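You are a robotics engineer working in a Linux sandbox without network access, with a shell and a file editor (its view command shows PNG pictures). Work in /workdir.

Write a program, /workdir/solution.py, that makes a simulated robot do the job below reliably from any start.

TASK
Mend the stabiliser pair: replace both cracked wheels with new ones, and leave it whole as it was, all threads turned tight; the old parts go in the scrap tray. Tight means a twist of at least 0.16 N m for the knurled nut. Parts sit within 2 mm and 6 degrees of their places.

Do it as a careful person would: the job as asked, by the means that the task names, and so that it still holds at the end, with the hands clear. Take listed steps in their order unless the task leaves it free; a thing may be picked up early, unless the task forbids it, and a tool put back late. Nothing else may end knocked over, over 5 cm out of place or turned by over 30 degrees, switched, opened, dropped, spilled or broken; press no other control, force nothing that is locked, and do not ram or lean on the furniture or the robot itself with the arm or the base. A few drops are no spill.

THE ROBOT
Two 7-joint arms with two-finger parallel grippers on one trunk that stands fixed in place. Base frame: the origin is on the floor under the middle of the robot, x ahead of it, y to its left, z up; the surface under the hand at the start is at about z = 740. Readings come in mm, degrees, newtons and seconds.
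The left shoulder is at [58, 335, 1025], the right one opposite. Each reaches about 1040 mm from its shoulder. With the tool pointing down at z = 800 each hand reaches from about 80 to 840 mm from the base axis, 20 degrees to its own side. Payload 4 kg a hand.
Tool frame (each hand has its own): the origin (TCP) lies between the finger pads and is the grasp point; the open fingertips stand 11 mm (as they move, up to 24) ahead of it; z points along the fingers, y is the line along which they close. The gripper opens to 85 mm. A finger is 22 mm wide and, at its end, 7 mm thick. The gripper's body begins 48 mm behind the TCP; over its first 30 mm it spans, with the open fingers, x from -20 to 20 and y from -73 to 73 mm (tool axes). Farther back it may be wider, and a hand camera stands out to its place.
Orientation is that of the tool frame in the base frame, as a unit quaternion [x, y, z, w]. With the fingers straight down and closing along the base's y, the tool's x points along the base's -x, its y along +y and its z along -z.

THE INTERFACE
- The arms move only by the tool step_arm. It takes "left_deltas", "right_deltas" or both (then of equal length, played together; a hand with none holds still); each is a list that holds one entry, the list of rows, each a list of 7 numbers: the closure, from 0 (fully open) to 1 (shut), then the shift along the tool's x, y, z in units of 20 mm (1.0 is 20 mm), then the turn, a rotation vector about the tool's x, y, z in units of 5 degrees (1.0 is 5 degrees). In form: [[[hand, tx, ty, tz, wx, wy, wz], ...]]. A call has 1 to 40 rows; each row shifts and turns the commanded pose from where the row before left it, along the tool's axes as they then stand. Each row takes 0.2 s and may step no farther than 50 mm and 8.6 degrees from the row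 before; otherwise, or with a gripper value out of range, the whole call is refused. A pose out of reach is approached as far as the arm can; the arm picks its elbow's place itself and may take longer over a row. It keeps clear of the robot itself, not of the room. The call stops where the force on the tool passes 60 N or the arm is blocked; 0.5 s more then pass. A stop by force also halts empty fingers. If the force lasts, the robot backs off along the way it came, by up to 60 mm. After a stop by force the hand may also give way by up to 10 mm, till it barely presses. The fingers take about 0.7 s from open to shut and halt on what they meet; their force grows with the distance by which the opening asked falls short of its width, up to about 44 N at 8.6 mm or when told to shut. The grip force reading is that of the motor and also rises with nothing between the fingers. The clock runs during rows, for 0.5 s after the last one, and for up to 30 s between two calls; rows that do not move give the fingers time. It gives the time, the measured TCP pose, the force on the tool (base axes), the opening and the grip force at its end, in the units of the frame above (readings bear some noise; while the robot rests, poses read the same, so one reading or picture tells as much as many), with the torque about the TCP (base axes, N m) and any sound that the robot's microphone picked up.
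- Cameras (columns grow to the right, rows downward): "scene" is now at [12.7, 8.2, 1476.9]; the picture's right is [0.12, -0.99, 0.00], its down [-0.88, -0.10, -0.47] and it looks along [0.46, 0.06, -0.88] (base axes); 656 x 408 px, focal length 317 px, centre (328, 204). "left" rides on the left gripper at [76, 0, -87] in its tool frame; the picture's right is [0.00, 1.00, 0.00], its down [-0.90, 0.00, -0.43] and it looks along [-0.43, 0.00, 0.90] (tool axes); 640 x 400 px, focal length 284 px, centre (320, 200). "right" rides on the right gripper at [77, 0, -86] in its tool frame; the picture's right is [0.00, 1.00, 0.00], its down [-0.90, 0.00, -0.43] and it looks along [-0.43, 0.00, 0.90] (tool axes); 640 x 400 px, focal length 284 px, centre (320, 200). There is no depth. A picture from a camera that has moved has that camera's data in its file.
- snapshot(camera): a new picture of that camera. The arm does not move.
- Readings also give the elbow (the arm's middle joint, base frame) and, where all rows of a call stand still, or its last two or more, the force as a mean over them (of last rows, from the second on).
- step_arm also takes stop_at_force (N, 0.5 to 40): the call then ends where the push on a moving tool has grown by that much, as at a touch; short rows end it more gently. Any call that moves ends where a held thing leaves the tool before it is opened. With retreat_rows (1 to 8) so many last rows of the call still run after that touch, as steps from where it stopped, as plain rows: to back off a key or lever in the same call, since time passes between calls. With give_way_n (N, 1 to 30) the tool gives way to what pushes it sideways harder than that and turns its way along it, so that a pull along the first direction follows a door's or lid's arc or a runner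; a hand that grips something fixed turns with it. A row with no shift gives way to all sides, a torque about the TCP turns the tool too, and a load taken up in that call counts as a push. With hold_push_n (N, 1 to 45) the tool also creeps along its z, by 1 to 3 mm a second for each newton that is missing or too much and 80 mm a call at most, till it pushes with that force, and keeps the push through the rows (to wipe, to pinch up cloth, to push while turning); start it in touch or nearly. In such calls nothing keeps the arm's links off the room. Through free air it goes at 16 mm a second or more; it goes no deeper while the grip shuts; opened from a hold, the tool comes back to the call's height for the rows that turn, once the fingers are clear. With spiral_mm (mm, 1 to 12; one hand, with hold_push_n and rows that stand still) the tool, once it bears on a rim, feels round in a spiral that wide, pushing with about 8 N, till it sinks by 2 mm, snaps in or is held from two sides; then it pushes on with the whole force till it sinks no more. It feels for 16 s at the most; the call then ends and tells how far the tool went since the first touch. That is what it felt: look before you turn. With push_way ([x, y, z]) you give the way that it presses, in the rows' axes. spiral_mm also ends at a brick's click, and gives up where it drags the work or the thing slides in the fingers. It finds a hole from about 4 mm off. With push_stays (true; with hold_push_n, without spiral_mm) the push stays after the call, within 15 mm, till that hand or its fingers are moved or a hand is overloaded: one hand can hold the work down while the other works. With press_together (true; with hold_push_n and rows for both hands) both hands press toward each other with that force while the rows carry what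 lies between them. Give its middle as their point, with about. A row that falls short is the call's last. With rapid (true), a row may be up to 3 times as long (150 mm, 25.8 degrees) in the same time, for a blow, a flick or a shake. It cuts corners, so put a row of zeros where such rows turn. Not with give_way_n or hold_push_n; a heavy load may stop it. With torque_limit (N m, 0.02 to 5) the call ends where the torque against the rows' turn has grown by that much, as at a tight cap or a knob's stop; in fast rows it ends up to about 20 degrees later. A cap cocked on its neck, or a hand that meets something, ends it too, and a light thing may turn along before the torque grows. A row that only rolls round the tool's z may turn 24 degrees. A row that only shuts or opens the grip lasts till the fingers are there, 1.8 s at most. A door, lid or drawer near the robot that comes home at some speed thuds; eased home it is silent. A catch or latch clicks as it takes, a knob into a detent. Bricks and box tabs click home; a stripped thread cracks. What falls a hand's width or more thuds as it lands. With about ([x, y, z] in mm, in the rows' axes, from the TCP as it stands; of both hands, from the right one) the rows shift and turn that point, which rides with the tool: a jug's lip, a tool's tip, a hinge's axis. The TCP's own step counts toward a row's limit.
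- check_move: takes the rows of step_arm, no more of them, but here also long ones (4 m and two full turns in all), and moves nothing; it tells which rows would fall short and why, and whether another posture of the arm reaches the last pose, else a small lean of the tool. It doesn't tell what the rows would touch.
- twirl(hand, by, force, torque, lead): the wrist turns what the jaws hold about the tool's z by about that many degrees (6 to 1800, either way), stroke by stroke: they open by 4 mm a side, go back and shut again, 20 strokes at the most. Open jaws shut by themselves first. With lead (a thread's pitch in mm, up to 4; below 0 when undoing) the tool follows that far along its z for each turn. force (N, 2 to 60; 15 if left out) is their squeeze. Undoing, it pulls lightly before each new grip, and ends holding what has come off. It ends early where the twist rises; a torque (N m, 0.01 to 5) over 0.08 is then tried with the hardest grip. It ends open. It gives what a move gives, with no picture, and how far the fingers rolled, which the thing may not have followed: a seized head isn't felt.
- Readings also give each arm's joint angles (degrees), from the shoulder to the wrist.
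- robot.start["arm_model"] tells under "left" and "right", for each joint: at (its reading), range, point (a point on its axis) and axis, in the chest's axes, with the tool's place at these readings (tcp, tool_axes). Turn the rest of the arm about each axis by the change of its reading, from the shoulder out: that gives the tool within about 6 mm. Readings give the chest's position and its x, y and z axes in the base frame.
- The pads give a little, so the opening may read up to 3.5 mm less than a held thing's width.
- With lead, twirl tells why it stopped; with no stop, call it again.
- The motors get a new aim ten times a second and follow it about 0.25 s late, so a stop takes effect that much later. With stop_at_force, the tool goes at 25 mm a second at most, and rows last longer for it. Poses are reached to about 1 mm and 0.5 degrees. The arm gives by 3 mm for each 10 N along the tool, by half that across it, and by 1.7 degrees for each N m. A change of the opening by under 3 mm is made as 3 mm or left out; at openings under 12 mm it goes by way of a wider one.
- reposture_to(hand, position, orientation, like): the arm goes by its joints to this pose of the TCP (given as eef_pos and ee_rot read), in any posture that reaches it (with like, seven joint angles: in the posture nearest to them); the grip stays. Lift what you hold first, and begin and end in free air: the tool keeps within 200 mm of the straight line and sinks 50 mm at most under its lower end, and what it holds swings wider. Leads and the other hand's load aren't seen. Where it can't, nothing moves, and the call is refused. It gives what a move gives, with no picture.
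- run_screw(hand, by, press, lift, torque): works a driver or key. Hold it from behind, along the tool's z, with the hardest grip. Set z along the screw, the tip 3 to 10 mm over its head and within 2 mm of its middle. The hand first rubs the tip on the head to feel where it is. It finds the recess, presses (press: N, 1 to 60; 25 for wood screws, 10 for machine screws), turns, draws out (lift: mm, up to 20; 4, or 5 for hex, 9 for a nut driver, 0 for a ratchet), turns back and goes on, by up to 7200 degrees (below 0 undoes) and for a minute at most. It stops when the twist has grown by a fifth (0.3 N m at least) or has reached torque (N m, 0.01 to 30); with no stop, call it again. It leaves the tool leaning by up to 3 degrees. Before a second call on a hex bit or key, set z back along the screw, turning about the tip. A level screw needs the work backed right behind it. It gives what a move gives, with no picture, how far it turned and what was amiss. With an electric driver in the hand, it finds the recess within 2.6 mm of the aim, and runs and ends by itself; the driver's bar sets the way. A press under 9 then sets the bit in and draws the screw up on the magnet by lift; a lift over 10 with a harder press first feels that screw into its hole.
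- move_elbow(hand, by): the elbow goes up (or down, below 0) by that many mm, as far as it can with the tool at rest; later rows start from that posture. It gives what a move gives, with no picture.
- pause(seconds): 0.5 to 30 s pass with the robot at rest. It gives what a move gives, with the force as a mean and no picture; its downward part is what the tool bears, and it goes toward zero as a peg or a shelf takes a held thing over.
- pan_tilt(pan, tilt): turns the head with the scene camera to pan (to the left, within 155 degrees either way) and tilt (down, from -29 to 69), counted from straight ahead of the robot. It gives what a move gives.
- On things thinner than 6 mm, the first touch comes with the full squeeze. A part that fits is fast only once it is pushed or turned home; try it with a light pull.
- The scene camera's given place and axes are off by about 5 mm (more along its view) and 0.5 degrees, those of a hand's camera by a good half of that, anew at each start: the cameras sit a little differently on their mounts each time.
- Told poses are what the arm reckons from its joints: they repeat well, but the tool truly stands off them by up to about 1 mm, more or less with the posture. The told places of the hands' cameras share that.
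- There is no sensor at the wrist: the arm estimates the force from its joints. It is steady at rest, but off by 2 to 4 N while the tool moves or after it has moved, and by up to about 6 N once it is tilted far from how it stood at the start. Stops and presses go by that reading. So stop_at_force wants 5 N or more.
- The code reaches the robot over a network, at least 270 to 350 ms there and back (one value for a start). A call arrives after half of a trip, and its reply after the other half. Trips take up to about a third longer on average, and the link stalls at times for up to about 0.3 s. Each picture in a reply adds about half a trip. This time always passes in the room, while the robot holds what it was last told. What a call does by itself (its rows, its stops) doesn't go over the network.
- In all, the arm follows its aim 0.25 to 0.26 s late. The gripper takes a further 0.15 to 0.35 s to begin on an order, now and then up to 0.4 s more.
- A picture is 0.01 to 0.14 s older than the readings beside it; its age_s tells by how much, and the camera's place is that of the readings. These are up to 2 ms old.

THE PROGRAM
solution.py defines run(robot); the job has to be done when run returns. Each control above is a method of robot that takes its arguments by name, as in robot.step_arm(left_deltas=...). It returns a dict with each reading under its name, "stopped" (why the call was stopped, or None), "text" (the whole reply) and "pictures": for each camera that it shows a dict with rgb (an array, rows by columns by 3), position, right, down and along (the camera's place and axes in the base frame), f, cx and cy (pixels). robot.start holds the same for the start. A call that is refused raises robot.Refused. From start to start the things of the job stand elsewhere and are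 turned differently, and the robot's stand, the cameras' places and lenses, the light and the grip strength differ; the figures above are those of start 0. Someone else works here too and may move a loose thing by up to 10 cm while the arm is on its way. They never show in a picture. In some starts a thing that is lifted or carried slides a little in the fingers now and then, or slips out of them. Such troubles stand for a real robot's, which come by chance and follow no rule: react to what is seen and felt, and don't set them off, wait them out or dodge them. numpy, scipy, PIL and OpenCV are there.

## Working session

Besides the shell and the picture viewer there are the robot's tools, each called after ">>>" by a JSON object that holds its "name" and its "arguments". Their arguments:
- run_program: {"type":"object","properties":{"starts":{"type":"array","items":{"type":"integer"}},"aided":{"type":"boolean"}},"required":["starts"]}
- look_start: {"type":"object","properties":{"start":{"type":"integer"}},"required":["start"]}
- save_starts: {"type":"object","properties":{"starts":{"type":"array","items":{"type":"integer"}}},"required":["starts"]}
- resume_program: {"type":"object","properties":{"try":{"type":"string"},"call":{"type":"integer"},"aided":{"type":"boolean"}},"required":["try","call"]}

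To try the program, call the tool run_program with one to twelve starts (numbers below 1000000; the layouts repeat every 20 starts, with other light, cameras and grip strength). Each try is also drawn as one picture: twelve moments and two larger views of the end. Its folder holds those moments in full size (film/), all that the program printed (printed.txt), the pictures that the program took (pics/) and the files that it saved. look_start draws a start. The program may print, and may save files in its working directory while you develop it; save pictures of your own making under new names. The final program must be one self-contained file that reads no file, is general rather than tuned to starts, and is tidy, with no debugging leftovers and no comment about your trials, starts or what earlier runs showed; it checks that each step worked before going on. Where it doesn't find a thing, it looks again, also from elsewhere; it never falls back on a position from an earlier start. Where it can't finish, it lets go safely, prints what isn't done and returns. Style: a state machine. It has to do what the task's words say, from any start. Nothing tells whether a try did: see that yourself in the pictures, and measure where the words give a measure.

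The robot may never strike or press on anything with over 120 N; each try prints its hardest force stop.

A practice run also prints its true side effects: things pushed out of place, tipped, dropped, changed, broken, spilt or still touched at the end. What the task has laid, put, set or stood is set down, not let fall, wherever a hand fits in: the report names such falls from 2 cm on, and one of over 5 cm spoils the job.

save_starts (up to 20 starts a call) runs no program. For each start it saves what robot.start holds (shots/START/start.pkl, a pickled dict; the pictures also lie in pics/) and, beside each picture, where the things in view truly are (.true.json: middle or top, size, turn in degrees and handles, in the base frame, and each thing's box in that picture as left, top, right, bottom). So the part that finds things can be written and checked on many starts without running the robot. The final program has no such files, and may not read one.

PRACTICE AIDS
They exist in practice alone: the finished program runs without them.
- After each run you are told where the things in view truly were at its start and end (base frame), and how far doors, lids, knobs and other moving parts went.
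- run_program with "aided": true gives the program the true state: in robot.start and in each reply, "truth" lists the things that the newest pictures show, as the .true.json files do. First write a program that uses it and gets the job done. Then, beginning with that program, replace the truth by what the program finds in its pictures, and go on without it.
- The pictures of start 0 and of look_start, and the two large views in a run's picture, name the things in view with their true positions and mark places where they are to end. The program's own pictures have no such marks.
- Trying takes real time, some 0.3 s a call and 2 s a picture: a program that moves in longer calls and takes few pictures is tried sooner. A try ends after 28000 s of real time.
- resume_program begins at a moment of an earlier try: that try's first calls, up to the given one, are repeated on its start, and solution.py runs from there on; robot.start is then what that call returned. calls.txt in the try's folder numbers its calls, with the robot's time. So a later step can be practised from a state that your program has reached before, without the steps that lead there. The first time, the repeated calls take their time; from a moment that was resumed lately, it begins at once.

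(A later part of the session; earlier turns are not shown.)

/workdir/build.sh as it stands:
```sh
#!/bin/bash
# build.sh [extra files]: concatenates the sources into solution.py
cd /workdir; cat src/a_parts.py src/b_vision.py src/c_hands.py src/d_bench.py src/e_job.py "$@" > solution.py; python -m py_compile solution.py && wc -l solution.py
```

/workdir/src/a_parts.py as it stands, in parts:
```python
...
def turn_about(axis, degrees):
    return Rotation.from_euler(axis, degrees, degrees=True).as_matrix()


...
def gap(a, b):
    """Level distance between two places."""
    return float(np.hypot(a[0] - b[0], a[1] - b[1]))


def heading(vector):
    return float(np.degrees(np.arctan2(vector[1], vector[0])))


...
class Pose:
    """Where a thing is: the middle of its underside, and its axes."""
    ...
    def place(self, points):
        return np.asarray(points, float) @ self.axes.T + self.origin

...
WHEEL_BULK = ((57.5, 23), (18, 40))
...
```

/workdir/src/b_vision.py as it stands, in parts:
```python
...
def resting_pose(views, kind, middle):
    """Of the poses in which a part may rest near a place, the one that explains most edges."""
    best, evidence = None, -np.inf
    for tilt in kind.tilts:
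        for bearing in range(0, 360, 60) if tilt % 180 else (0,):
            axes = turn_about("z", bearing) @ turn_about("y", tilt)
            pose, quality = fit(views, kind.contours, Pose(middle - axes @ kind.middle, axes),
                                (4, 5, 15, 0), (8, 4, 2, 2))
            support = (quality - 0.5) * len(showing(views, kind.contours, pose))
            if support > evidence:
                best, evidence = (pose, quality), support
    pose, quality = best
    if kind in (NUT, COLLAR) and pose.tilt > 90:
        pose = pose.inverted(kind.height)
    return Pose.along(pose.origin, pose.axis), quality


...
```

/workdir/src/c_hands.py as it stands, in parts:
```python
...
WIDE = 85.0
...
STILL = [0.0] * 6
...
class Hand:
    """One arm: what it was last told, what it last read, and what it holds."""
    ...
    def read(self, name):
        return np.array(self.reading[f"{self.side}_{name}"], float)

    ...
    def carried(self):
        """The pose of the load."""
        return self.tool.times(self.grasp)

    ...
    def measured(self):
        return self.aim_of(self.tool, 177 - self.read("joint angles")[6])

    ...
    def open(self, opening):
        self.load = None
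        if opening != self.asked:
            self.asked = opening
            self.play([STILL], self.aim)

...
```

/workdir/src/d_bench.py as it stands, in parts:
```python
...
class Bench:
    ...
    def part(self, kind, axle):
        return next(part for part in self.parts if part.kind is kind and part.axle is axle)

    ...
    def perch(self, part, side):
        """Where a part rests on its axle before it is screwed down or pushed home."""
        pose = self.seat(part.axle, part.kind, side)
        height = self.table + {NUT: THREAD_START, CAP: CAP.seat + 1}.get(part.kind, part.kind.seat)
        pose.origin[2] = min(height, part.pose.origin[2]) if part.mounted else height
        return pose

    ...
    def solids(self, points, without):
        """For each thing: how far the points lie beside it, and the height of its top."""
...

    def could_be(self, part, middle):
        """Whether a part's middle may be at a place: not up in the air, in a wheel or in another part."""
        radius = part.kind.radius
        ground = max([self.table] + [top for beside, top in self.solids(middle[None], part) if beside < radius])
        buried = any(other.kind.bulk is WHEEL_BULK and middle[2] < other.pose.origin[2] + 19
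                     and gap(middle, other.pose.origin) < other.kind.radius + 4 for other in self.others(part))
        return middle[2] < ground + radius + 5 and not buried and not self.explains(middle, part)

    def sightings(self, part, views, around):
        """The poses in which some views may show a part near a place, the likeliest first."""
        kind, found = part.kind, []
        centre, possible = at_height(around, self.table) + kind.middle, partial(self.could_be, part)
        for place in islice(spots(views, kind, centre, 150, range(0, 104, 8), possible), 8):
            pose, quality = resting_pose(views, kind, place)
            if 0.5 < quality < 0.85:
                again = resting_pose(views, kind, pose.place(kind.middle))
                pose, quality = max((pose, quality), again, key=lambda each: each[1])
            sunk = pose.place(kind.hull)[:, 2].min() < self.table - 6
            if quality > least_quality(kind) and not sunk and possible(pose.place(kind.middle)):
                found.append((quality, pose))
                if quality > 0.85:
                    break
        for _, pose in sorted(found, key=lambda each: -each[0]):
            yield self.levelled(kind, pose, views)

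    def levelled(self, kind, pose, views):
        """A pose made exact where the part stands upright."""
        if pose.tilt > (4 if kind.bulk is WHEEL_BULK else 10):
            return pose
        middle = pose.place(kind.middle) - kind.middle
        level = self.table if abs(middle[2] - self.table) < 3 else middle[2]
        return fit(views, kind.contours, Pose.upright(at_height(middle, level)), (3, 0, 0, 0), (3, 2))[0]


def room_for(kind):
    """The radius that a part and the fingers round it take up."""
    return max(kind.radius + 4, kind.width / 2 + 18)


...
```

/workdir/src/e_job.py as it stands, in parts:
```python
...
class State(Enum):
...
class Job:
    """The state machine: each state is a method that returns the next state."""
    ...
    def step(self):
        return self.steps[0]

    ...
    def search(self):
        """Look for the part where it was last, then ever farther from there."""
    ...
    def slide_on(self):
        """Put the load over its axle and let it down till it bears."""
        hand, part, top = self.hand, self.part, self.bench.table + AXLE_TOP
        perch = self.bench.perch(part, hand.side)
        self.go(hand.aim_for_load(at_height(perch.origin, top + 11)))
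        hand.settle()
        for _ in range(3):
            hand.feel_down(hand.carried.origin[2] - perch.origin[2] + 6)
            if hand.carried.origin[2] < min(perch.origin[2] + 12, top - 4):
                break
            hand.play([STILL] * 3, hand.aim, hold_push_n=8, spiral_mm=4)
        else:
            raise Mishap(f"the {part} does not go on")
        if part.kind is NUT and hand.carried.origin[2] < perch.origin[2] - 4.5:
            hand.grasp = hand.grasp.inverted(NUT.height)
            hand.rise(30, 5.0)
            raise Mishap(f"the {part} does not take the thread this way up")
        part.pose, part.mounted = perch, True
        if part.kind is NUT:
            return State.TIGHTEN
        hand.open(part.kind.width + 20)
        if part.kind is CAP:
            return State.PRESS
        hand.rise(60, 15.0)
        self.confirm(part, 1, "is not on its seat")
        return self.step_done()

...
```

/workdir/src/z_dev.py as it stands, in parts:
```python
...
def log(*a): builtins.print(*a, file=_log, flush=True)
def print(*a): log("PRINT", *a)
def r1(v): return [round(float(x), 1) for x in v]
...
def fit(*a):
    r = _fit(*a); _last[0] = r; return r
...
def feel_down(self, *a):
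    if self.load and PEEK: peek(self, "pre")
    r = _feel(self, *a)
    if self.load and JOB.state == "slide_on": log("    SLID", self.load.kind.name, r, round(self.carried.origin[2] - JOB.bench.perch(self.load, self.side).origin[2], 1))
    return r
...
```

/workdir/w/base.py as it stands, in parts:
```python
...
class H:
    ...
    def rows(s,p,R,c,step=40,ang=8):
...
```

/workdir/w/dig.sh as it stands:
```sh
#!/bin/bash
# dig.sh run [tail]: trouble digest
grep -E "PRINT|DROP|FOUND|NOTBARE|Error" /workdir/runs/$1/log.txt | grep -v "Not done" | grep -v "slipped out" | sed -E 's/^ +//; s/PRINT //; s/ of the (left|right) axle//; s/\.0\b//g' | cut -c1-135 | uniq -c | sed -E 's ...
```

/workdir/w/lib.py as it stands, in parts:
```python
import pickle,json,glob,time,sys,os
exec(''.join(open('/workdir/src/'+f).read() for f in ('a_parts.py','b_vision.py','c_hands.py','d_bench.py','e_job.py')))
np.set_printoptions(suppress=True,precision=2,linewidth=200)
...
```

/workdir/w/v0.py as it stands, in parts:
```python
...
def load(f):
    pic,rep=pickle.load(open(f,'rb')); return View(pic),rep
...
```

```bash
cd /workdir && grep -h -B7 -E "Grip: the fingers missed" runs/015_start{22,37}/log.txt | cut -c1-200 | grep -v snapshot; python - <<'E'
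import re,glob,numpy as np
Q=[]
for f in glob.glob('/workdir/runs/015*/log.txt'):
    for l in open(f):
        m=re.search(r' q (\[[-\d, ]+\])',l)
        if m: Q.append(eval(m[1]))
Q=np.array(Q); print(Q.min(0),Q.max(0))
E
grep -h "out of reach" runs/015*/log.txt | cut -c1-300 | head
```

```text
 350 t834 r n1 c0.46 d[0.0, 0.0, 0.0] w0  p [371.9, -150.1, 823.9] F [-0.4, 0.3, 0.5] T -0.22 o 46.8 q [21, 28, -12, 120, 10, 33, 64]  
    SEEN grip axle collar True q 0.92 shift [0.2, 0.0] at [372.5, -150.8, 744.5] tilt 0 TRUE off [-0.5, 0.8, 0.5] tilt 0
 352 t835 r n1 c0.46 d[-0.0, 0.2, 15.0] w0  p [372.6, -149.9, 809.1] F [0.6, 0.8, 1.9] T -0.15 o 46.8 q [21, 30, -12, 120, 11, 31, 64]  
 353 t839 r n15 c0.46 d[0.0, 0.0, 45.0] w0 {'stop_at_force': 7.0} p [372.7, -150.5, 763.8] F [-1.1, 0.3, -0.3] T -0.11 o 46.3 q [23, 36, -9, 122, 14, 22, 62]  
 354 t840 r n1 c0.46 d[-0.1, -0.2, -0.5] w-0  p [372.5, -150.4, 764.9] F [-0.6, 1.2, 0.2] T -0.12 o 46.8 q [24, 36, -9, 123, 14, 22, 62]  
 355 t842 r n1 c1.00 d[0.0, 0.0, 0.0] w0  p [372.5, -150.6, 764.5] F [-0.7, 1.3, 0.0] T -0.11 o 0.0 q [23, 36, -9, 123, 14, 22, 62]  
PRINT Grip: the fingers missed the axle collar.
--
 388 t904 r n1 c0.41 d[0.0, 0.0, 0.0] w0  p [322.9, -32.7, 824.7] F [-0.4, 1.0, 1.1] T 0.18 o 50.4 q [40, 31, -12, 113, 10, 37, 77]  
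    SEEN grip knurled nut True q 0.91 shift [0.3, 0.0] at [324.7, -32.7, 745.4] tilt 0 TRUE off [-0.7, 1.7, 0.6] tilt 0
 390 t906 r n1 c0.41 d[-0.2, 0.2, 15.0] w0  p [323.6, -33.3, 809.5] F [-2.2, -0.1, 2.4] T 0.16 o 50.4 q [40, 33, -11, 114, 11, 34, 76]  
 391 t910 r n15 c0.41 d[0.0, 0.0, 45.0] w0 {'stop_at_force': 7.0} p [323.4, -32.6, 764.7] F [-1.4, 1.2, 2.6] T 0.2 o 50.4 q [42, 39, -9, 116, 13, 27, 74]  
 392 t911 r n1 c0.41 d[-0.6, 0.5, -0.1] w-0  p [324.3, -32.4, 765.0] F [-1.9, -0.2, 2.4] T 0.18 o 50.4 q [41, 39, -10, 115, 13, 27, 74]  
 393 t912 r n1 c1.00 d[0.0, 0.0, 0.0] w0  p [324.2, -32.4, 764.9] F [-1.8, -0.2, 2.4] T 0.19 o 0.0 q [41, 39, -9, 115, 13, 27, 74]  
PRINT Grip: the fingers missed the knurled nut.
[ -48   -4  -58   25  -45   15 -132] [ 76  67  61 132  46  95 141]
```

```bash
cd /workdir && cat w/mkset.py w/t17.py w/t18.py; timeout 500 python w/t17.py | tail -60
```

```text
# pairs of search views -> w/set.pkl
exec(open('w/lib.py').read())
out=[]
for run in sorted(sum((glob.glob(f'runs/{a}*') for a in sys.argv[1:]),[])):
    M=metas(run[5:]); L=open(run+'/log.txt').read().split('\n'); st=''; cur=[]
    ms=list(M.values()); ax=sorted({tuple(t[0][:2]) for m in ms[:6] for t in true(m[-1],CAP)},key=lambda c:c[1]); ax=[ax[0],ax[-1]]
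    for l in L:
        if l.startswith('=='): st=l; cur=[]
        if st.startswith('== SEARCH') and 'snapshot' in l:
            cur.append(M[int(l.split()[0])])
            if len(cur)==2: out.append((run[5:],st,ax,cur)); cur=[]
pickle.dump(out,open('w/set.pkl','wb')); print(len(out))
import collections
C=collections.Counter(); seen=set()
for run,st,ax,ms in out:
    for k in (CAP,NUT,COLLAR,OLD_WHEEL,NEW_WHEEL):
        for o,t,y in true(ms[0][-1],k):
            if gap(o,ms[0][5])<130 and min(gap(o,a) for a in ax)>4 and (run,k.name,tuple(o)) not in seen:
                seen.add((run,k.name,tuple(o))); C[k.name,t,round(o[2]+k.height/2)]+=1
print(sorted(C.items()))
# pose accuracy from the true middle
exec(open('w/lib.py').read())
D=pickle.load(open('w/set.pkl','rb')); seen=set(); R=[]
kinds=[k for k in (CAP,NUT,COLLAR) if len(sys.argv)<2 or sys.argv[1] in k.name]
for run,st,ax,ms in D:
    for k in kinds:
        for o,t,y in true(ms[0][-1],k):
            key=(run,k.name,tuple(o))
            if gap(o,ms[0][5])<110 and min(gap(o,a) for a in ax)>4 and key not in seen:
                seen.add(key); vs=[view(m) for m in ms]; c=o+UP*k.height/2
                if not all(v.sees(c+rings((15,0))).all() for v in vs): continue
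                t0=time.time(); p,q=resting_pose(vs,k,c+np.random.uniform(-2.5,2.5,3))
                R.append((k.name,t,run[-2:],int(c[2]),round(p.tilt),round(q,2),(p.place(UP*k.height/2)-c).round(1).tolist(),round(time.time()-t0,1)))
for r in sorted(R): print(*r)
# whole search step on saved views
exec(open('w/lib.py').read())
from multiprocessing import Pool
D=pickle.load(open('w/set.pkl','rb')); K=(CAP,NUT,COLLAR,OLD_WHEEL,NEW_WHEEL)
def one(i):
    run,st,ax,ms=D[i]; k=[k for k in K if k.name in st][0]
    b=Bench(*[at_height(a,852) for a in ax]); b.parts=[]
    tr={}
    for m in ms:
        for kk in K:
            for o,t,y in true(m[-1],kk):
                if all(gap(o,p[0])>4 or abs(o[2]-p[0][2])>4 for p in tr.get(kk,[])): tr.setdefault(kk,[]).append((o,t))
    th=[t for m in ms for t in m[-1] if t['name']=='scrap tray' and 'centre' in t]
    b.tray=Pose.upright(at_height(th[0]['centre'],740),th[0]['yaw']) if th else Pose.upright([2000,0,740])
    here=ms[0][5]; c=sorted([p for p in tr.get(k,[]) if gap(p[0],here)<190 and (min(gap(p[0],a) for a in ax)>4)],key=lambda p:(p[1]==0,gap(p[0],here)))
    for kk in K:
        for o,t in tr.get(kk,[]):
            if not (c and o is c[0][0]): b.parts.append(Part(kk,b.axles[0],Pose.upright(o),False,True))
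    part=Part(k,b.axles[0],None,False,False); vs=[view(m) for m in ms]; t0=time.time()
    global resting_pose
    Q=[]; rp=resting_pose
    def spy(*a): r=rp(*a); Q.append(r); return r
    resting_pose=spy; S=list(b.sightings(part,vs,here)); resting_pose=rp
    mid=lambda p:p.place(UP*k.height/2); tm=c[0][0]+UP*k.height/2 if c else np.array([9e3,0,0])
    good=[(round(q,2),round(p.tilt)) for p,q in Q if np.linalg.norm(mid(p)-tm)<8][:1]
    bad=[(round(q,2),mid(p).round().astype(int).tolist()) for p,q in Q if np.linalg.norm(mid(p)-tm)>=8 and q>0.55 and b.could_be(part,mid(p))]
    res='none' if not S else 'OK' if np.linalg.norm(mid(S[0])-tm)<4 else 'WRONG'
    return i,run,k.name,(c[0][1],round(gap(tm,here)),int(tm[2])) if c else None,res,good,sorted(bad)[-1:],round(time.time()-t0)
if __name__=='__main__':
    idx=[]; seen=set()
    for i,(run,st,ax,ms) in enumerate(D):
        key=(run,st[:30],tuple((ms[0][5]/40).round()),round(heading(ms[0][6][:,0])/40))
        if key not in seen and (len(sys.argv)<2 or any(a in st for a in sys.argv[1:])): seen.add(key); idx.append(i)
    n=0
    for r in Pool(2).imap(one,idx):
        if r[4]=='none' and (r[3] is None or r[3][1]>140) and not r[6] or r[4]=='OK' and r[5] and r[5][0][0]>0.85 and not r[6]: n+=1
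        else: print(*r)
    print('plain',n)
axle collar 0 15 745 1 0.96 [-0.9, 0.2, -0.9] 1.0
axle collar 0 15 745 1 0.97 [-1.0, 0.3, -1.6] 1.0
axle collar 0 15 745 3 0.96 [-0.5, -0.9, -0.7] 1.0
axle collar 0 16 745 3 0.98 [0.8, 0.1, -0.1] 1.0
axle collar 0 17 745 3 0.96 [0.1, -0.9, -1.1] 0.7
axle collar 0 18 745 6 1.0 [-0.1, 0.0, -0.6] 0.8
axle collar 0 19 745 5 0.73 [0.7, -0.2, -0.8] 0.7
axle collar 87 17 812 88 0.78 [-0.5, -0.3, -1.2] 0.7
axle collar 90 16 753 88 0.96 [0.0, -0.6, -0.7] 1.0
axle collar 134 12 807 53 0.67 [0.3, -1.2, -0.7] 1.1
axle collar 180 17 799 3 0.71 [-0.1, -0.5, -0.7] 0.7
axle collar 180 17 799 3 0.74 [0.1, -0.5, -1.3] 0.7
end cap 0 15 749 0 0.95 [-1.1, -0.5, 0.8] 0.8
end cap 0 15 749 1 1.0 [-0.6, -0.4, 1.3] 0.8
end cap 0 15 809 2 0.91 [0.1, -0.2, 0.9] 0.8
end cap 0 16 749 4 1.0 [0.5, -0.5, 0.3] 0.8
end cap 0 17 749 1 0.94 [-0.0, -0.7, 0.1] 0.6
end cap 0 17 749 1 1.0 [0.1, -1.0, -1.3] 0.6
end cap 0 18 749 2 0.98 [0.3, 0.4, 0.5] 0.6
end cap 0 18 749 3 1.0 [0.0, -0.9, -0.2] 0.6
end cap 0 19 749 0 1.0 [0.1, 0.2, 0.2] 0.6
end cap 90 10 751 105 0.77 [-0.8, 0.3, -1.0] 0.9
end cap 180 12 749 179 1.0 [-0.6, -0.8, -0.8] 0.7
end cap 180 12 749 179 1.0 [-0.5, -0.6, -0.1] 0.8
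end cap 180 18 749 179 0.99 [-0.6, -0.7, -0.1] 0.5
knurled nut 0 12 746 2 0.91 [-0.4, -0.5, 0.1] 1.0
knurled nut 0 12 746 3 0.93 [-0.9, -0.2, 0.2] 0.8
knurled nut 0 13 746 8 0.9 [-0.0, -1.5, -0.2] 0.8
knurled nut 0 17 746 2 0.98 [-0.6, -0.7, -0.5] 0.6
knurled nut 0 17 746 6 0.89 [-0.5, -1.1, -0.4] 0.6
knurled nut 0 18 746 3 0.94 [-0.5, -0.6, -0.2] 0.6
knurled nut 0 19 746 1 0.98 [0.5, 0.3, -0.4] 0.6
knurled nut 90 t9 755 74 0.69 [-0.8, 0.4, -1.5] 0.7
knurled nut 180 15 746 2 0.98 [-0.9, -0.8, 0.4] 0.8
knurled nut 180 15 746 3 0.95 [-0.4, -0.1, 0.2] 0.8
knurled nut 180 15 746 4 1.0 [-0.9, -0.6, 1.0] 0.8
knurled nut 180 15 746 6 0.95 [-1.2, -1.1, 0.7] 0.9
```

```bash
cd /workdir && cat > w/ed.py <<'E'
def sub(path, old, new):
    path='/workdir/src/'+path; s=open(path).read(); assert s.count(old)==1,(path,old[:60],s.count(old)); open(path,'w').write(s.replace(old,new))
def between(path,a,b,new):
    path='/workdir/src/'+path; s=open(path).read(); i=s.index(a); j=s.index(b,i); open(path,'w').write(s[:i]+new+s[j:])
A,B,C,D,E,Z='a_parts.py','b_vision.py','c_hands.py','d_bench.py','e_job.py','z_dev.py'
E
python - <<'E'
exec(open('w/ed.py').read())
sub(B,"(4, 5, 15, 0), (8, 4, 2, 2))","(4, 5, 15, 15), (8, 4, 2, 2))")
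sub(D,'''    def could_be(self, part, middle):
        """Whether a part's middle may be at a place: not up in the air, in a wheel or in another part."""
        radius = part.kind.radius
        ground = max([self.table] + [top for beside, top in self.solids(middle[None], part) if beside < radius])
''','''    def ground(self, part, place, radius):
        """The height of the highest other thing within a radius of a place."""
        return max([self.table] + [top for beside, top in self.solids(place[None], part) if beside < radius])

    def could_be(self, part, middle):
        """Whether a part's middle may be at a place: not up in the air, in a wheel or in another part."""
        ceiling = self.ground(part, middle, part.kind.radius) + part.kind.radius + 5
''')
sub(D,"return middle[2] < ground + radius + 5 and not buried","return middle[2] < ceiling and not buried")
sub(D,"yield self.levelled(kind, pose, views)","yield self.levelled(part, pose, views)")
between(D,"    def levelled","\n\ndef room_for",'''    def levelled(self, part, pose, views):
        """A pose made exact where the part rests squarely on a face or on its side."""
        kind, tilt = part.kind, 90 * round(pose.tilt / 90)
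        most_tilt, most_drop = (4, 6) if kind.bulk is WHEEL_BULK else (12, 2.5)
        if abs(pose.tilt - tilt) > most_tilt:
            return pose
        middle = pose.place(kind.middle)
        axes = turn_about("z", heading(pose.axis)) @ turn_about("y", tilt)
        pose = Pose(middle - axes @ kind.middle, axes)
        drop = pose.place(kind.hull)[:, 2].min() - self.ground(part, middle, 0)
        if abs(drop) < most_drop:
            pose.origin[2] -= drop
        return fit(views, kind.contours, pose, (3, 0, 0, 10), (3, 2))[0]
''')
sub(E,'''        for _ in range(3):
            hand.feel_down(hand.carried.origin[2] - perch.origin[2] + 6)
            if hand.carried.origin[2] < min(perch.origin[2] + 12, top - 4):''','''        for allowance in (4.5, 4.5, 12, 12):
            hand.feel_down(hand.carried.origin[2] - perch.origin[2] + 6)
            if hand.carried.origin[2] < min(perch.origin[2] + allowance, top - 4):''')
E
timeout 500 python w/t17.py | grep -v -E "^[a-z ]+ (0|180) "; grep -h -A12 -E "SLID (end cap|knurled nut) True (9|13)" runs/015*/log.txt | grep -v snap | cut -c1-330 | grep -E "SLID|spiral"
```

```text
axle collar 87 17 812 88 0.78 [-0.5, -0.3, -1.2] 1.5
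axle collar 90 16 753 89 0.84 [-0.3, -0.8, 0.3] 1.5
axle collar 134 12 807 41 0.69 [-0.8, -0.6, 0.1] 1.4
end cap 90 10 751 92 1.0 [-0.1, -0.1, 0.1] 0.8
knurled nut 90 t9 755 90 1.0 [-0.8, -0.5, -0.7] 1.3
    SLID end cap True 9.5
 777 t1643 l n3 c1.00 d[0.0, 0.0, 0.0] w0 {'hold_push_n': 8, 'spiral_mm': 4} p [395.3, 135.9, 865.9] F [0.3, 0.9, 0.0] T -0.12 o 21.6 q [10, 27, -27, 113, 18, 42, 53] it sank and bears again, or is h ['the left tool went since the first touch: [-0.7, 0.7, 0.3]']
    SLID end cap True 0.0
    SLID knurled nut True 13.8
 420 t1005 r n3 c1.00 d[0.0, 0.0, 0.0] w0 {'hold_push_n': 8, 'spiral_mm': 4} p [444.9, -86.7, 859.4] F [0.7, -0.2, 0.2] T -0.05 o 29.9 q [28, 32, -6, 101, 4, 46, 66] it sank and bears again, or is h ['the right tool went since the first touch: [-0.2, -0.3, -0.4]']
    SLID knurled nut True -0.6
    SLID end cap True 9.5
 629 t1495 r n3 c1.00 d[0.0, 0.0, 0.0] w0 {'hold_push_n': 8, 'spiral_mm': 4} p [395.4, -136.3, 865.4] F [-0.8, -0.4, 1.8] T 0.07 o 22.0 q [30, 24, 0, 113, 0, 42, 70] it sank and bears again, or is h ['the right tool went since the first touch: [-0.3, 0.2, -9.2]']
    SLID end cap True -0.1
```

```bash
cd /workdir && cat > src/z_drop.py <<'E'

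# forced drops in mid-carry, one axle only
_play = Hand.play
DROPS = {}
def play(self, rows, end, **options):
    job = JOB
    if self.load and not self.load.mounted and not options and job.steps and gap(self.aim, end) > 30 and job.state != "finish" and job.state != "park" or (
            self.load and job.state == "park" and job.step.goal is State.PARK and not options and gap(self.aim, end) > 30):
        key = str(job.step)
        DROPS.setdefault(key, int(RNG.random() < 0.5) if self.load.kind.radius > 30 or job.step.goal is State.PARK else 2)
        if DROPS[key]:
            DROPS[key] -= 1; job.mishaps = 0
            k = int(RNG.integers(0, len(rows))); c = 1 - (self.load.kind.width + 8) / WIDE
            sent = [[1.0 if i < k - 1 else c, *map(float, r)] for i, r in enumerate(rows[:k + 2])]
            self.reading = self.robot.step_arm(**{f"{self.side}_deltas": [sent]})
            self.aim = self.measured(); log("    DROP", self.load.kind.name, "near", r1(self.aim[:3]))
            return _play(self, [STILL], self.aim)
    return _play(self, rows, end, **options)
Hand.play = play
PEEK = False
_survey = Job.survey
def survey(self):
    r = _survey(self); axle = self.bench.axles[int(RNG.integers(2))]
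    self.steps = [s for s in self.steps if s.part.axle is axle]; self.inspections = 9
    return r
Job.survey = survey
Job.inspect = lambda self: State.FINISH
E
./build.sh src/z_dev.py src/z_drop.py
```

```text
1543 solution.py
```

>>> {"name": "run_program", "arguments": {"starts": [21,23,24,26,27,29,32,38], "aided": true}}

```text
start 21: the program ran to its end; ended at 1233 s after 403 calls; force stops 0; side effects: none; picture: runs/016_start21/film.png
truly, at the start (base frame, mm): new red wheel middle [325.0, 160.0, 760.0], turned -1.0 degrees; axle collar middle [395.0, -15.0, 821.0], turned -90.0 degrees; new red wheel middle [622.0, 157.0, 760.0], turned -119.0 degrees; axle collar middle [395.0, -185.0, 821.0], turned -90.0 degrees; knurled nut middle [395.0, -15.0, 832.0], turned -90.0 degrees; end cap middle [395.0, -15.0, 848.0], turned -90.0 degrees; knurled nut middle [395.0, -185.0, 832.0], turned -90.0 degrees; end cap middle [395.0, -185.0, 848.0], turned -90.0 degrees; cracked wheel middle [395.0, -15.0, 796.0], turned -90.0 degrees; cracked wheel middle [395.0, -185.0, 796.0], turned -90.0 degrees; scrap tray top [409.0, -482.0, 744.0], turned -118.0 degrees; scrap tray middle [409.0, -482.0, 758.0], turned -118.0 degrees; leaflet middle [712.0, -161.0, 873.0], turned -90.0 degrees
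truly, at the end (base frame, mm): new red wheel middle [325.0, 160.0, 760.0], turned -1.0 degrees; new red wheel middle [395.0, -185.0, 796.0], turned -86.0 degrees; axle collar middle [331.0, -146.0, 745.0], turned -73.0 degrees; knurled nut middle [395.0, -15.0, 832.0], turned -90.0 degrees; end cap middle [395.0, -15.0, 848.0], turned -90.0 degrees; knurled nut middle [454.0, -298.0, 746.0], turned 117.0 degrees; end cap middle [394.0, -289.0, 749.0], turned -58.0 degrees; cracked wheel middle [395.0, -15.0, 796.0], turned -90.0 degrees; cracked wheel middle [469.0, -508.0, 764.0], turned -133.0 degrees; scrap tray top [409.0, -482.0, 744.0], turned -118.0 degrees; scrap tray middle [409.0, -482.0, 758.0], turned -118.0 degrees; leaflet middle [712.0, -161.0, 873.0], turned -90.0 degrees
end t 1233.2 calls 403 left 3

start 23: the program ran to its end; ended at 1146 s after 505 calls; force stops 0; side effects: none; picture: runs/016_start23/film.png
truly, at the start (base frame, mm): new red wheel middle [362.0, 234.0, 760.0], turned 162.0 degrees; axle collar middle [445.0, 35.0, 821.0], turned -90.0 degrees; new red wheel middle [593.0, 265.0, 760.0], turned 62.0 degrees; axle collar middle [445.0, -135.0, 821.0], turned -90.0 degrees; knurled nut middle [445.0, 35.0, 832.0], turned -90.0 degrees; end cap middle [445.0, 35.0, 848.0], turned -90.0 degrees; knurled nut middle [445.0, -135.0, 832.0], turned -90.0 degrees; end cap middle [445.0, -135.0, 848.0], turned -90.0 degrees; cracked wheel middle [445.0, 35.0, 796.0], turned -90.0 degrees; cracked wheel middle [445.0, -135.0, 796.0], turned -90.0 degrees; scrap tray top [521.0, -360.0, 744.0], turned -107.0 degrees; scrap tray middle [521.0, -360.0, 758.0], turned -107.0 degrees
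truly, at the end (base frame, mm): new red wheel middle [362.0, 234.0, 760.0], turned 162.0 degrees; axle collar middle [445.0, 35.0, 821.0], turned -90.0 degrees; new red wheel middle [445.0, -135.0, 796.0], turned 30.0 degrees; axle collar middle [445.0, -135.0, 821.0], turned -5.0 degrees; knurled nut middle [445.0, 35.0, 832.0], turned -90.0 degrees; end cap middle [445.0, 35.0, 848.0], turned -90.0 degrees; knurled nut middle [249.0, -73.0, 746.0], turned 176.0 degrees; end cap middle [324.0, -139.0, 749.0], turned -130.0 degrees; cracked wheel middle [445.0, 35.0, 796.0], turned -90.0 degrees; cracked wheel middle [590.0, -379.0, 764.0], turned -115.0 degrees; scrap tray top [521.0, -360.0, 744.0], turned -107.0 degrees; scrap tray middle [521.0, -360.0, 758.0], turned -107.0 degrees
end t 1145.6 calls 505 left 2

start 24: the program ran to its end; ended at 1028 s after 408 calls; force stops 0; side effects: none; picture: runs/016_start24/film.png
truly, at the start (base frame, mm): new red wheel middle [294.0, 215.0, 760.0], turned -111.0 degrees; axle collar middle [395.0, -15.0, 821.0], turned -90.0 degrees; new red wheel middle [513.0, 178.0, 760.0], turned 160.0 degrees; axle collar middle [395.0, -185.0, 821.0], turned -90.0 degrees; knurled nut middle [395.0, -15.0, 832.0], turned -90.0 degrees; end cap middle [395.0, -15.0, 848.0], turned -90.0 degrees; knurled nut middle [395.0, -185.0, 832.0], turned -90.0 degrees; end cap middle [395.0, -185.0, 848.0], turned -90.0 degrees; cracked wheel middle [395.0, -15.0, 796.0], turned -90.0 degrees; cracked wheel middle [395.0, -185.0, 796.0], turned -90.0 degrees; scrap tray top [481.0, -461.0, 744.0], turned -62.0 degrees; scrap tray middle [481.0, -461.0, 758.0], turned -62.0 degrees; leaflet middle [742.0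, -60.0, 873.0], turned -91.0 degrees
truly, at the end (base frame, mm): new red wheel middle [294.0, 215.0, 760.0], turned -111.0 degrees; axle collar middle [395.0, -15.0, 821.0], turned -89.0 degrees; new red wheel middle [436.0, -87.0, 793.0], turned -164.0 degrees; axle collar middle [272.0, -99.0, 745.0], turned -37.0 degrees; knurled nut middle [395.0, -15.0, 832.0], turned -90.0 degrees; end cap middle [395.0, -15.0, 848.0], turned -90.0 degrees; knurled nut middle [455.0, -300.0, 746.0], turned 90.0 degrees; end cap middle [393.0, -290.0, 749.0], turned -73.0 degrees; cracked wheel middle [395.0, -15.0, 796.0], turned -88.0 degrees; cracked wheel middle [540.0, -425.0, 764.0], turned -121.0 degrees; scrap tray top [481.0, -461.0, 744.0], turned -62.0 degrees; scrap tray middle [481.0, -461.0, 758.0], turned -62.0 degrees
end t 1027.4 calls 408 left 4

start 26: the program ran to its end; ended at 3323 s after 1313 calls; force stops 0; side effects: none; picture: runs/016_start26/film.png
truly, at the start (base frame, mm): new red wheel middle [284.0, 321.0, 760.0], turned 142.0 degrees; axle collar middle [395.0, 135.0, 821.0], turned -90.0 degrees; new red wheel middle [462.0, 353.0, 760.0], turned -63.0 degrees; knurled nut middle [395.0, 135.0, 832.0], turned -90.0 degrees; end cap middle [395.0, 135.0, 848.0], turned -90.0 degrees; knurled nut middle [395.0, -35.0, 832.0], turned -90.0 degrees; end cap middle [395.0, -35.0, 848.0], turned -90.0 degrees; cracked wheel middle [395.0, 135.0, 796.0], turned -90.0 degrees; cracked wheel middle [395.0, -35.0, 796.0], turned -90.0 degrees; scrap tray top [479.0, -274.0, 744.0], turned -80.0 degrees; scrap tray middle [479.0, -274.0, 758.0], turned -80.0 degrees; leaflet middle [770.0, 28.0, 873.0], turned -93.0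 degrees
truly, at the end (base frame, mm): new red wheel middle [395.0, 135.0, 796.0], turned 125.0 degrees; new red wheel middle [462.0, 353.0, 760.0], turned -63.0 degrees; knurled nut middle [395.0, 135.0, 832.0], turned 71.0 degrees; end cap middle [395.0, 135.0, 848.0], turned -166.0 degrees; knurled nut middle [395.0, -35.0, 832.0], turned -90.0 degrees; end cap middle [395.0, -35.0, 848.0], turned -90.0 degrees; cracked wheel middle [413.0, -284.0, 764.0], turned -132.0 degrees; cracked wheel middle [395.0, -35.0, 796.0], turned -90.0 degrees; scrap tray top [479.0, -274.0, 744.0], turned -80.0 degrees; scrap tray middle [479.0, -274.0, 758.0], turned -80.0 degrees
end t 3323.1 calls 1313 left 0

start 27: the program ran to its end; ended at 3290 s after 1362 calls; force stops 0; side effects: none; picture: runs/016_start27/film.png
truly, at the start (base frame, mm): new red wheel middle [345.0, 356.0, 760.0], turned 124.0 degrees; axle collar middle [445.0, 85.0, 821.0], turned -90.0 degrees; new red wheel middle [564.0, 382.0, 760.0], turned -75.0 degrees; axle collar middle [445.0, -85.0, 821.0], turned -90.0 degrees; knurled nut middle [445.0, 85.0, 832.0], turned -90.0 degrees; end cap middle [445.0, 85.0, 848.0], turned -90.0 degrees; knurled nut middle [445.0, -85.0, 832.0], turned -90.0 degrees; end cap middle [445.0, -85.0, 848.0], turned -90.0 degrees; cracked wheel middle [445.0, 85.0, 796.0], turned -90.0 degrees; cracked wheel middle [445.0, -85.0, 796.0], turned -90.0 degrees; scrap tray top [418.0, -379.0, 744.0], turned -90.0 degrees; scrap tray middle [418.0, -379.0, 758.0], turned -90.0 degrees; leaflet middle [776.0, 2.0, 873.0], turned -106.0 degrees
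truly, at the end (base frame, mm): new red wheel middle [445.0, 85.0, 796.0], turned 26.0 degrees; new red wheel middle [564.0, 382.0, 760.0], turned -75.0 degrees; knurled nut middle [445.0, 85.0, 832.0], turned -27.0 degrees; end cap middle [445.0, 85.0, 848.0], turned 86.0 degrees; knurled nut middle [445.0, -85.0, 832.0], turned -90.0 degrees; end cap middle [445.0, -85.0, 848.0], turned -90.0 degrees; cracked wheel middle [351.0, -377.0, 764.0], turned -150.0 degrees; cracked wheel middle [445.0, -85.0, 796.0], turned -90.0 degrees; scrap tray top [418.0, -379.0, 744.0], turned -90.0 degrees; scrap tray middle [418.0, -379.0, 758.0], turned -90.0 degrees
end t 3289.9 calls 1362 left 0

start 29: the program ran to its end; ended at 1907 s after 480 calls; force stops 0; side effects: none; picture: runs/016_start29/film.png
truly, at the start (base frame, mm): new red wheel middle [502.0, 398.0, 760.0], turned 91.0 degrees; axle collar middle [595.0, 85.0, 821.0], turned -90.0 degrees; new red wheel middle [701.0, 314.0, 760.0], turned 113.0 degrees; axle collar middle [595.0, -85.0, 821.0], turned -90.0 degrees; knurled nut middle [595.0, 85.0, 832.0], turned -90.0 degrees; end cap middle [595.0, 85.0, 848.0], turned -90.0 degrees; knurled nut middle [595.0, -85.0, 832.0], turned -90.0 degrees; end cap middle [595.0, -85.0, 848.0], turned -90.0 degrees; cracked wheel middle [595.0, 85.0, 796.0], turned -90.0 degrees; cracked wheel middle [595.0, -85.0, 796.0], turned -90.0 degrees; scrap tray top [582.0, -329.0, 744.0], turned -75.0 degrees; scrap tray middle [582.0, -329.0, 758.0], turned -75.0 degrees
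truly, at the end (base frame, mm): new red wheel middle [503.0, 398.0, 760.0], turned 91.0 degrees; axle collar middle [527.0, 329.0, 753.0], turned -64.0 degrees; new red wheel middle [701.0, 314.0, 760.0], turned 113.0 degrees; axle collar middle [595.0, -85.0, 821.0], turned -90.0 degrees; knurled nut middle [473.0, 90.0, 746.0], turned -170.0 degrees; end cap middle [595.0, 199.0, 749.0], turned -39.0 degrees; knurled nut middle [595.0, -85.0, 832.0], turned -90.0 degrees; end cap middle [595.0, -85.0, 848.0], turned -90.0 degrees; cracked wheel middle [595.0, 84.0, 796.0], turned -90.0 degrees; cracked wheel middle [595.0, -85.0, 796.0], turned -90.0 degrees; scrap tray top [582.0, -329.0, 744.0], turned -75.0 degrees; scrap tray middle [582.0, -329.0, 758.0], turned -75.0 degrees
end t 1906.7 calls 480 left 6

start 32: the program ran to its end; ended at 2258 s after 1037 calls; force stops 0; side effects: none; picture: runs/016_start32/film.png
truly, at the start (base frame, mm): new red wheel middle [333.0, 203.0, 760.0], turned 55.0 degrees; axle collar middle [445.0, 35.0, 821.0], turned -90.0 degrees; new red wheel middle [623.0, 345.0, 760.0], turned 9.0 degrees; knurled nut middle [445.0, 35.0, 832.0], turned -90.0 degrees; end cap middle [445.0, 35.0, 848.0], turned -90.0 degrees; knurled nut middle [445.0, -135.0, 832.0], turned -90.0 degrees; end cap middle [445.0, -135.0, 848.0], turned -90.0 degrees; cracked wheel middle [445.0, 35.0, 796.0], turned -90.0 degrees; cracked wheel middle [445.0, -135.0, 796.0], turned -90.0 degrees; scrap tray top [432.0, -358.0, 744.0], turned -104.0 degrees; scrap tray middle [432.0, -358.0, 758.0], turned -104.0 degrees; leaflet middle [808.0, -36.0, 873.0], turned -90.0 degrees
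truly, at the end (base frame, mm): new red wheel middle [445.0, 35.0, 796.0], turned 48.0 degrees; new red wheel middle [623.0, 345.0, 760.0], turned 9.0 degrees; axle collar middle [445.0, -135.0, 821.0], turned -90.0 degrees; knurled nut middle [445.0, 35.0, 832.0], turned -1.0 degrees; end cap middle [699.0, -15.0, 751.0], turned -89.0 degrees; knurled nut middle [445.0, -135.0, 832.0], turned -90.0 degrees; end cap middle [445.0, -135.0, 848.0], turned -90.0 degrees; cracked wheel middle [367.0, -338.0, 764.0], turned -145.0 degrees; cracked wheel middle [445.0, -135.0, 796.0], turned -90.0 degrees; scrap tray top [432.0, -358.0, 744.0], turned -104.0 degrees; scrap tray middle [432.0, -358.0, 758.0], turned -104.0 degrees
end t 2257.6 calls 1037 left 1

start 38: the program ran to its end; ended at 851 s after 364 calls; force stops 0; side effects: none; picture: runs/016_start38/film.png
truly, at the start (base frame, mm): new red wheel middle [450.0, 331.0, 760.0], turned -80.0 degrees; axle collar middle [395.0, 35.0, 821.0], turned -90.0 degrees; new red wheel middle [547.0, 173.0, 760.0], turned -160.0 degrees; knurled nut middle [395.0, 35.0, 832.0], turned -90.0 degrees; end cap middle [395.0, 35.0, 848.0], turned -90.0 degrees; knurled nut middle [395.0, -135.0, 832.0], turned -90.0 degrees; end cap middle [395.0, -135.0, 848.0], turned -90.0 degrees; cracked wheel middle [395.0, 35.0, 796.0], turned -90.0 degrees; cracked wheel middle [395.0, -135.0, 796.0], turned -90.0 degrees; scrap tray top [459.0, -374.0, 744.0], turned -63.0 degrees; leaflet middle [767.0, 91.0, 873.0], turned -88.0 degrees; scrap tray middle [459.0, -374.0, 758.0], turned -63.0 degrees
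truly, at the end (base frame, mm): new red wheel middle [450.0, 331.0, 760.0], turned -80.0 degrees; axle collar middle [335.0, 150.0, 745.0], turned -88.0 degrees; new red wheel middle [547.0, 173.0, 760.0], turned -160.0 degrees; knurled nut middle [273.0, 31.0, 746.0], turned -143.0 degrees; end cap middle [396.0, 140.0, 749.0], turned -43.0 degrees; knurled nut middle [395.0, -135.0, 832.0], turned -90.0 degrees; end cap middle [395.0, -135.0, 848.0], turned -90.0 degrees; cracked wheel middle [404.0, -265.0, 765.0], turned 129.0 degrees; cracked wheel middle [395.0, -134.0, 796.0], turned -88.0 degrees; scrap tray top [461.0, -376.0, 744.0], turned -63.0 degrees; scrap tray middle [461.0, -376.0, 758.0], turned -63.0 degrees
end t 850.4 calls 364 left 5
```

```bash
cd /workdir; for s in 21 23 24 29 32 38; do echo "--- $s"; w/dig.sh 016_start$s 16; done
```

```text
--- 21
DROP knurled nut near [447.2, -285.2, 892.8]
FOUND knurled nut  at [445, -278, 745.5] tilt 0 TRUE off [0, -0, 0.5] tilt 0
FOUND new wheel  at [620.8, 157.1, 759.5] tilt 0 TRUE off [1.2, -0.1, 0.5] tilt 0
DROP axle collar near [364.7, -162.2, 892.7]
FOUND axle collar  at [330.6, -145.8, 744.5] tilt 0 TRUE off [0.4, -0.2, 0.5] tilt 0
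Grip: the fingers met something by the axle collar.
FOUND axle collar  at [330.7, -146, 744.5] tilt 0 TRUE off [0.3, -0, 0.5] tilt 0
Grip: the fingers met something by the axle collar.
Search: the axle collar is nowhere in view.
--- 23
DROP axle collar near [371.7, -66, 893.6]
FOUND axle collar  at [425.2, -110.9, 807.1] tilt 90 TRUE off [-1.2, 0.9, -0.1] tilt 90
FOUND new wheel  at [593.8, 263.9, 759.9] tilt 0 TRUE off [-0.8, 1.1, 0.1] tilt 0
FOUND new wheel  at [597.1, 261.1, 759.9] tilt 0 TRUE off [-1.1, 0.9, 0.1] tilt 0
FOUND axle collar  at [313.8, -13.2, 744.9] tilt 0 TRUE off [-0.8, 0.2, 0.1] tilt 180
DROP axle collar near [366.4, -62.3, 893.6]
FOUND axle collar  at [358.3, -56.4, 744.9] tilt 0 TRUE off [-1.3, 0.4, 0.1] tilt 180
DROP axle collar near [402.4, -95.4, 893.4]
FOUND axle collar  at [368, -95.1, 744.9] tilt 0 TRUE off [-1, 1.1, 0.1] tilt 0
DROP knurled nut near [445.4, -135.2, 894.3]
FOUND knurled nut  at [415.7, -119.9, 803.8] tilt 16 TRUE off [-0.7, 0.9, -0.8] tilt 15
Lift: the knurled nut lay askew and is stood up first.
DROP knurled nut near [445.9, -135.9, 893.9]
FOUND knurled nut  at [361.4, -98.4, 754.9] tilt 90 TRUE off [-1.4, 0.4, 0.1] tilt 90
Lift: the knurled nut lay askew and is stood up first.
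      8 Park: the right arm did not get where it was sent.
--- 24
DROP knurled nut near [437.9, -265.8, 892.9]
FOUND knurled nut  at [443.2, -289.4, 745.6] tilt 0
FOUND knurled nut  at [477.6, -281.3, 745.6] tilt 0 TRUE off [0.4, -0.7, 0.4] tilt 0
DROP axle collar near [333.8, -142.7, 892.9]
FOUND axle collar  at [366, -169.3, 807.1] tilt 90 TRUE off [-0, -0.7, -0.1] tilt 90
FOUND new wheel  at [513.9, 178.1, 759.6] tilt 0 TRUE off [-0.9, -0.1, 0.4] tilt 0
DROP new wheel near [395.5, -184.7, 915.4]
Search: the new wheel is nowhere in view.
--- 29
Grip: the fingers met something by the axle collar.
FOUND axle collar  at [526.5, 329.4, 752.7] tilt 90 TRUE off [0.5, -0.4, 0.3] tilt 90
Grip: the fingers met something by the axle collar.
FOUND axle collar  at [741.7, 296.9, 762.7] tilt 40 TRUE off [-214.7, 32.1, -9.7] tilt 90
Grip: the axle collar is no longer there.
FOUND axle collar  at [738.5, 296.5, 766.2] tilt 41 TRUE off [-211.5, 32.5, -13.2] tilt 90
Grip: the axle collar is no longer there.
FOUND axle collar  at [526.5, 328.7, 752.7] tilt 90 TRUE off [0.5, 0.3, 0.3] tilt 90
Grip: the fingers met something by the axle collar.
FOUND axle collar  at [526.4, 329, 752.7] tilt 90 TRUE off [0.6, 0, 0.3] tilt 90
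Grip: the fingers met something by the axle collar.
FOUND axle collar  at [604, 116.6, 797.8] tilt 31 TRUE off [-9, -201.6, 23.2] tilt 0
Grip: the fingers met something by the axle collar.
Search: the right arm did not get where it was sent.
FOUND axle collar  at [668.1, 27.4, 754] tilt 58 TRUE off [-73.1, -112.4, 67] tilt 0
Grip: the axle collar is no longer there.
--- 32
DROP end cap near [445.3, 35.3, 893.3]
FOUND end cap  at [517.3, -37.9, 768.5] tilt 32 TRUE off [-72.3, -97.1, 79.5] tilt 0
Grip: the end cap is no longer there.
FOUND end cap  at [700.9, -15, 749.4] tilt 90 TRUE off [-1.9, 0, 1.6] tilt 97
Grip: the fingers met something by the end cap.
FOUND end cap  at [700.4, -15.3, 749.3] tilt 90 TRUE off [-1.4, 0.3, 1.7] tilt 97
Grip: the fingers met something by the end cap.
FOUND end cap  at [517.4, -37.5, 768.4] tilt 31 TRUE off [-72.4, -97.5, 79.6] tilt 0
Grip: the end cap is no longer there.
FOUND end cap  at [520.2, -43.6, 762.9] tilt 75 TRUE off [-75.2, -91.4, 85.1] tilt 0
Grip: the end cap is no longer there.
FOUND end cap  at [517.4, -34.6, 768.4] tilt 72 TRUE off [-72.4, -100.4, 79.6] tilt 0
Grip: the end cap is no longer there.
FOUND end cap  at [519.1, -163.3, 767.6] tilt 72 TRUE off [-74.1, 28.3, 80.4] tilt 0
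Grip: the end cap is no longer there.
      2 Search: the left arm did not get where it was sent.
--- 38
FOUND cracked wheel  at [344.3, -283.3, 778.5] tilt 15 TRUE off [2.7, -3.7, -13.5] tilt 161
Grip: the fingers missed the cracked wheel.
FOUND cracked wheel  at [344.6, -283.6, 778.4] tilt 15 TRUE off [2.4, -3.4, -13.4] tilt 161
Grip: the fingers missed the cracked wheel.
FOUND cracked wheel  at [362.3, -274.2, 778.4] tilt 16 TRUE off [2.7, -3.8, -13.4] tilt 161
Grip: the fingers missed the cracked wheel.
FOUND cracked wheel  at [375.5, -266.3, 778.6] tilt 15 TRUE off [3.5, -2.7, -13.6] tilt 161
Grip: the fingers missed the cracked wheel.
FOUND cracked wheel  at [389.8, -257.6, 778.8] tilt 14 TRUE off [3.2, -2.4, -13.8] tilt 162
Grip: the fingers missed the cracked wheel.
FOUND cracked wheel  at [388.2, -261.9, 778.3] tilt 15 TRUE off [2.8, -3.1, -13.3] tilt 161
Grip: the fingers missed the cracked wheel.
FOUND cracked wheel  at [398.6, -255.9, 778.3] tilt 15 TRUE off [3.4, -3.1, -13.3] tilt 161
Grip: the fingers missed the cracked wheel.
FOUND cracked wheel  at [388.8, -267.9, 778.7] tilt 16 TRUE off [3.2, -4.1, -13.7] tilt 159
Grip: the fingers missed the cracked wheel.
```

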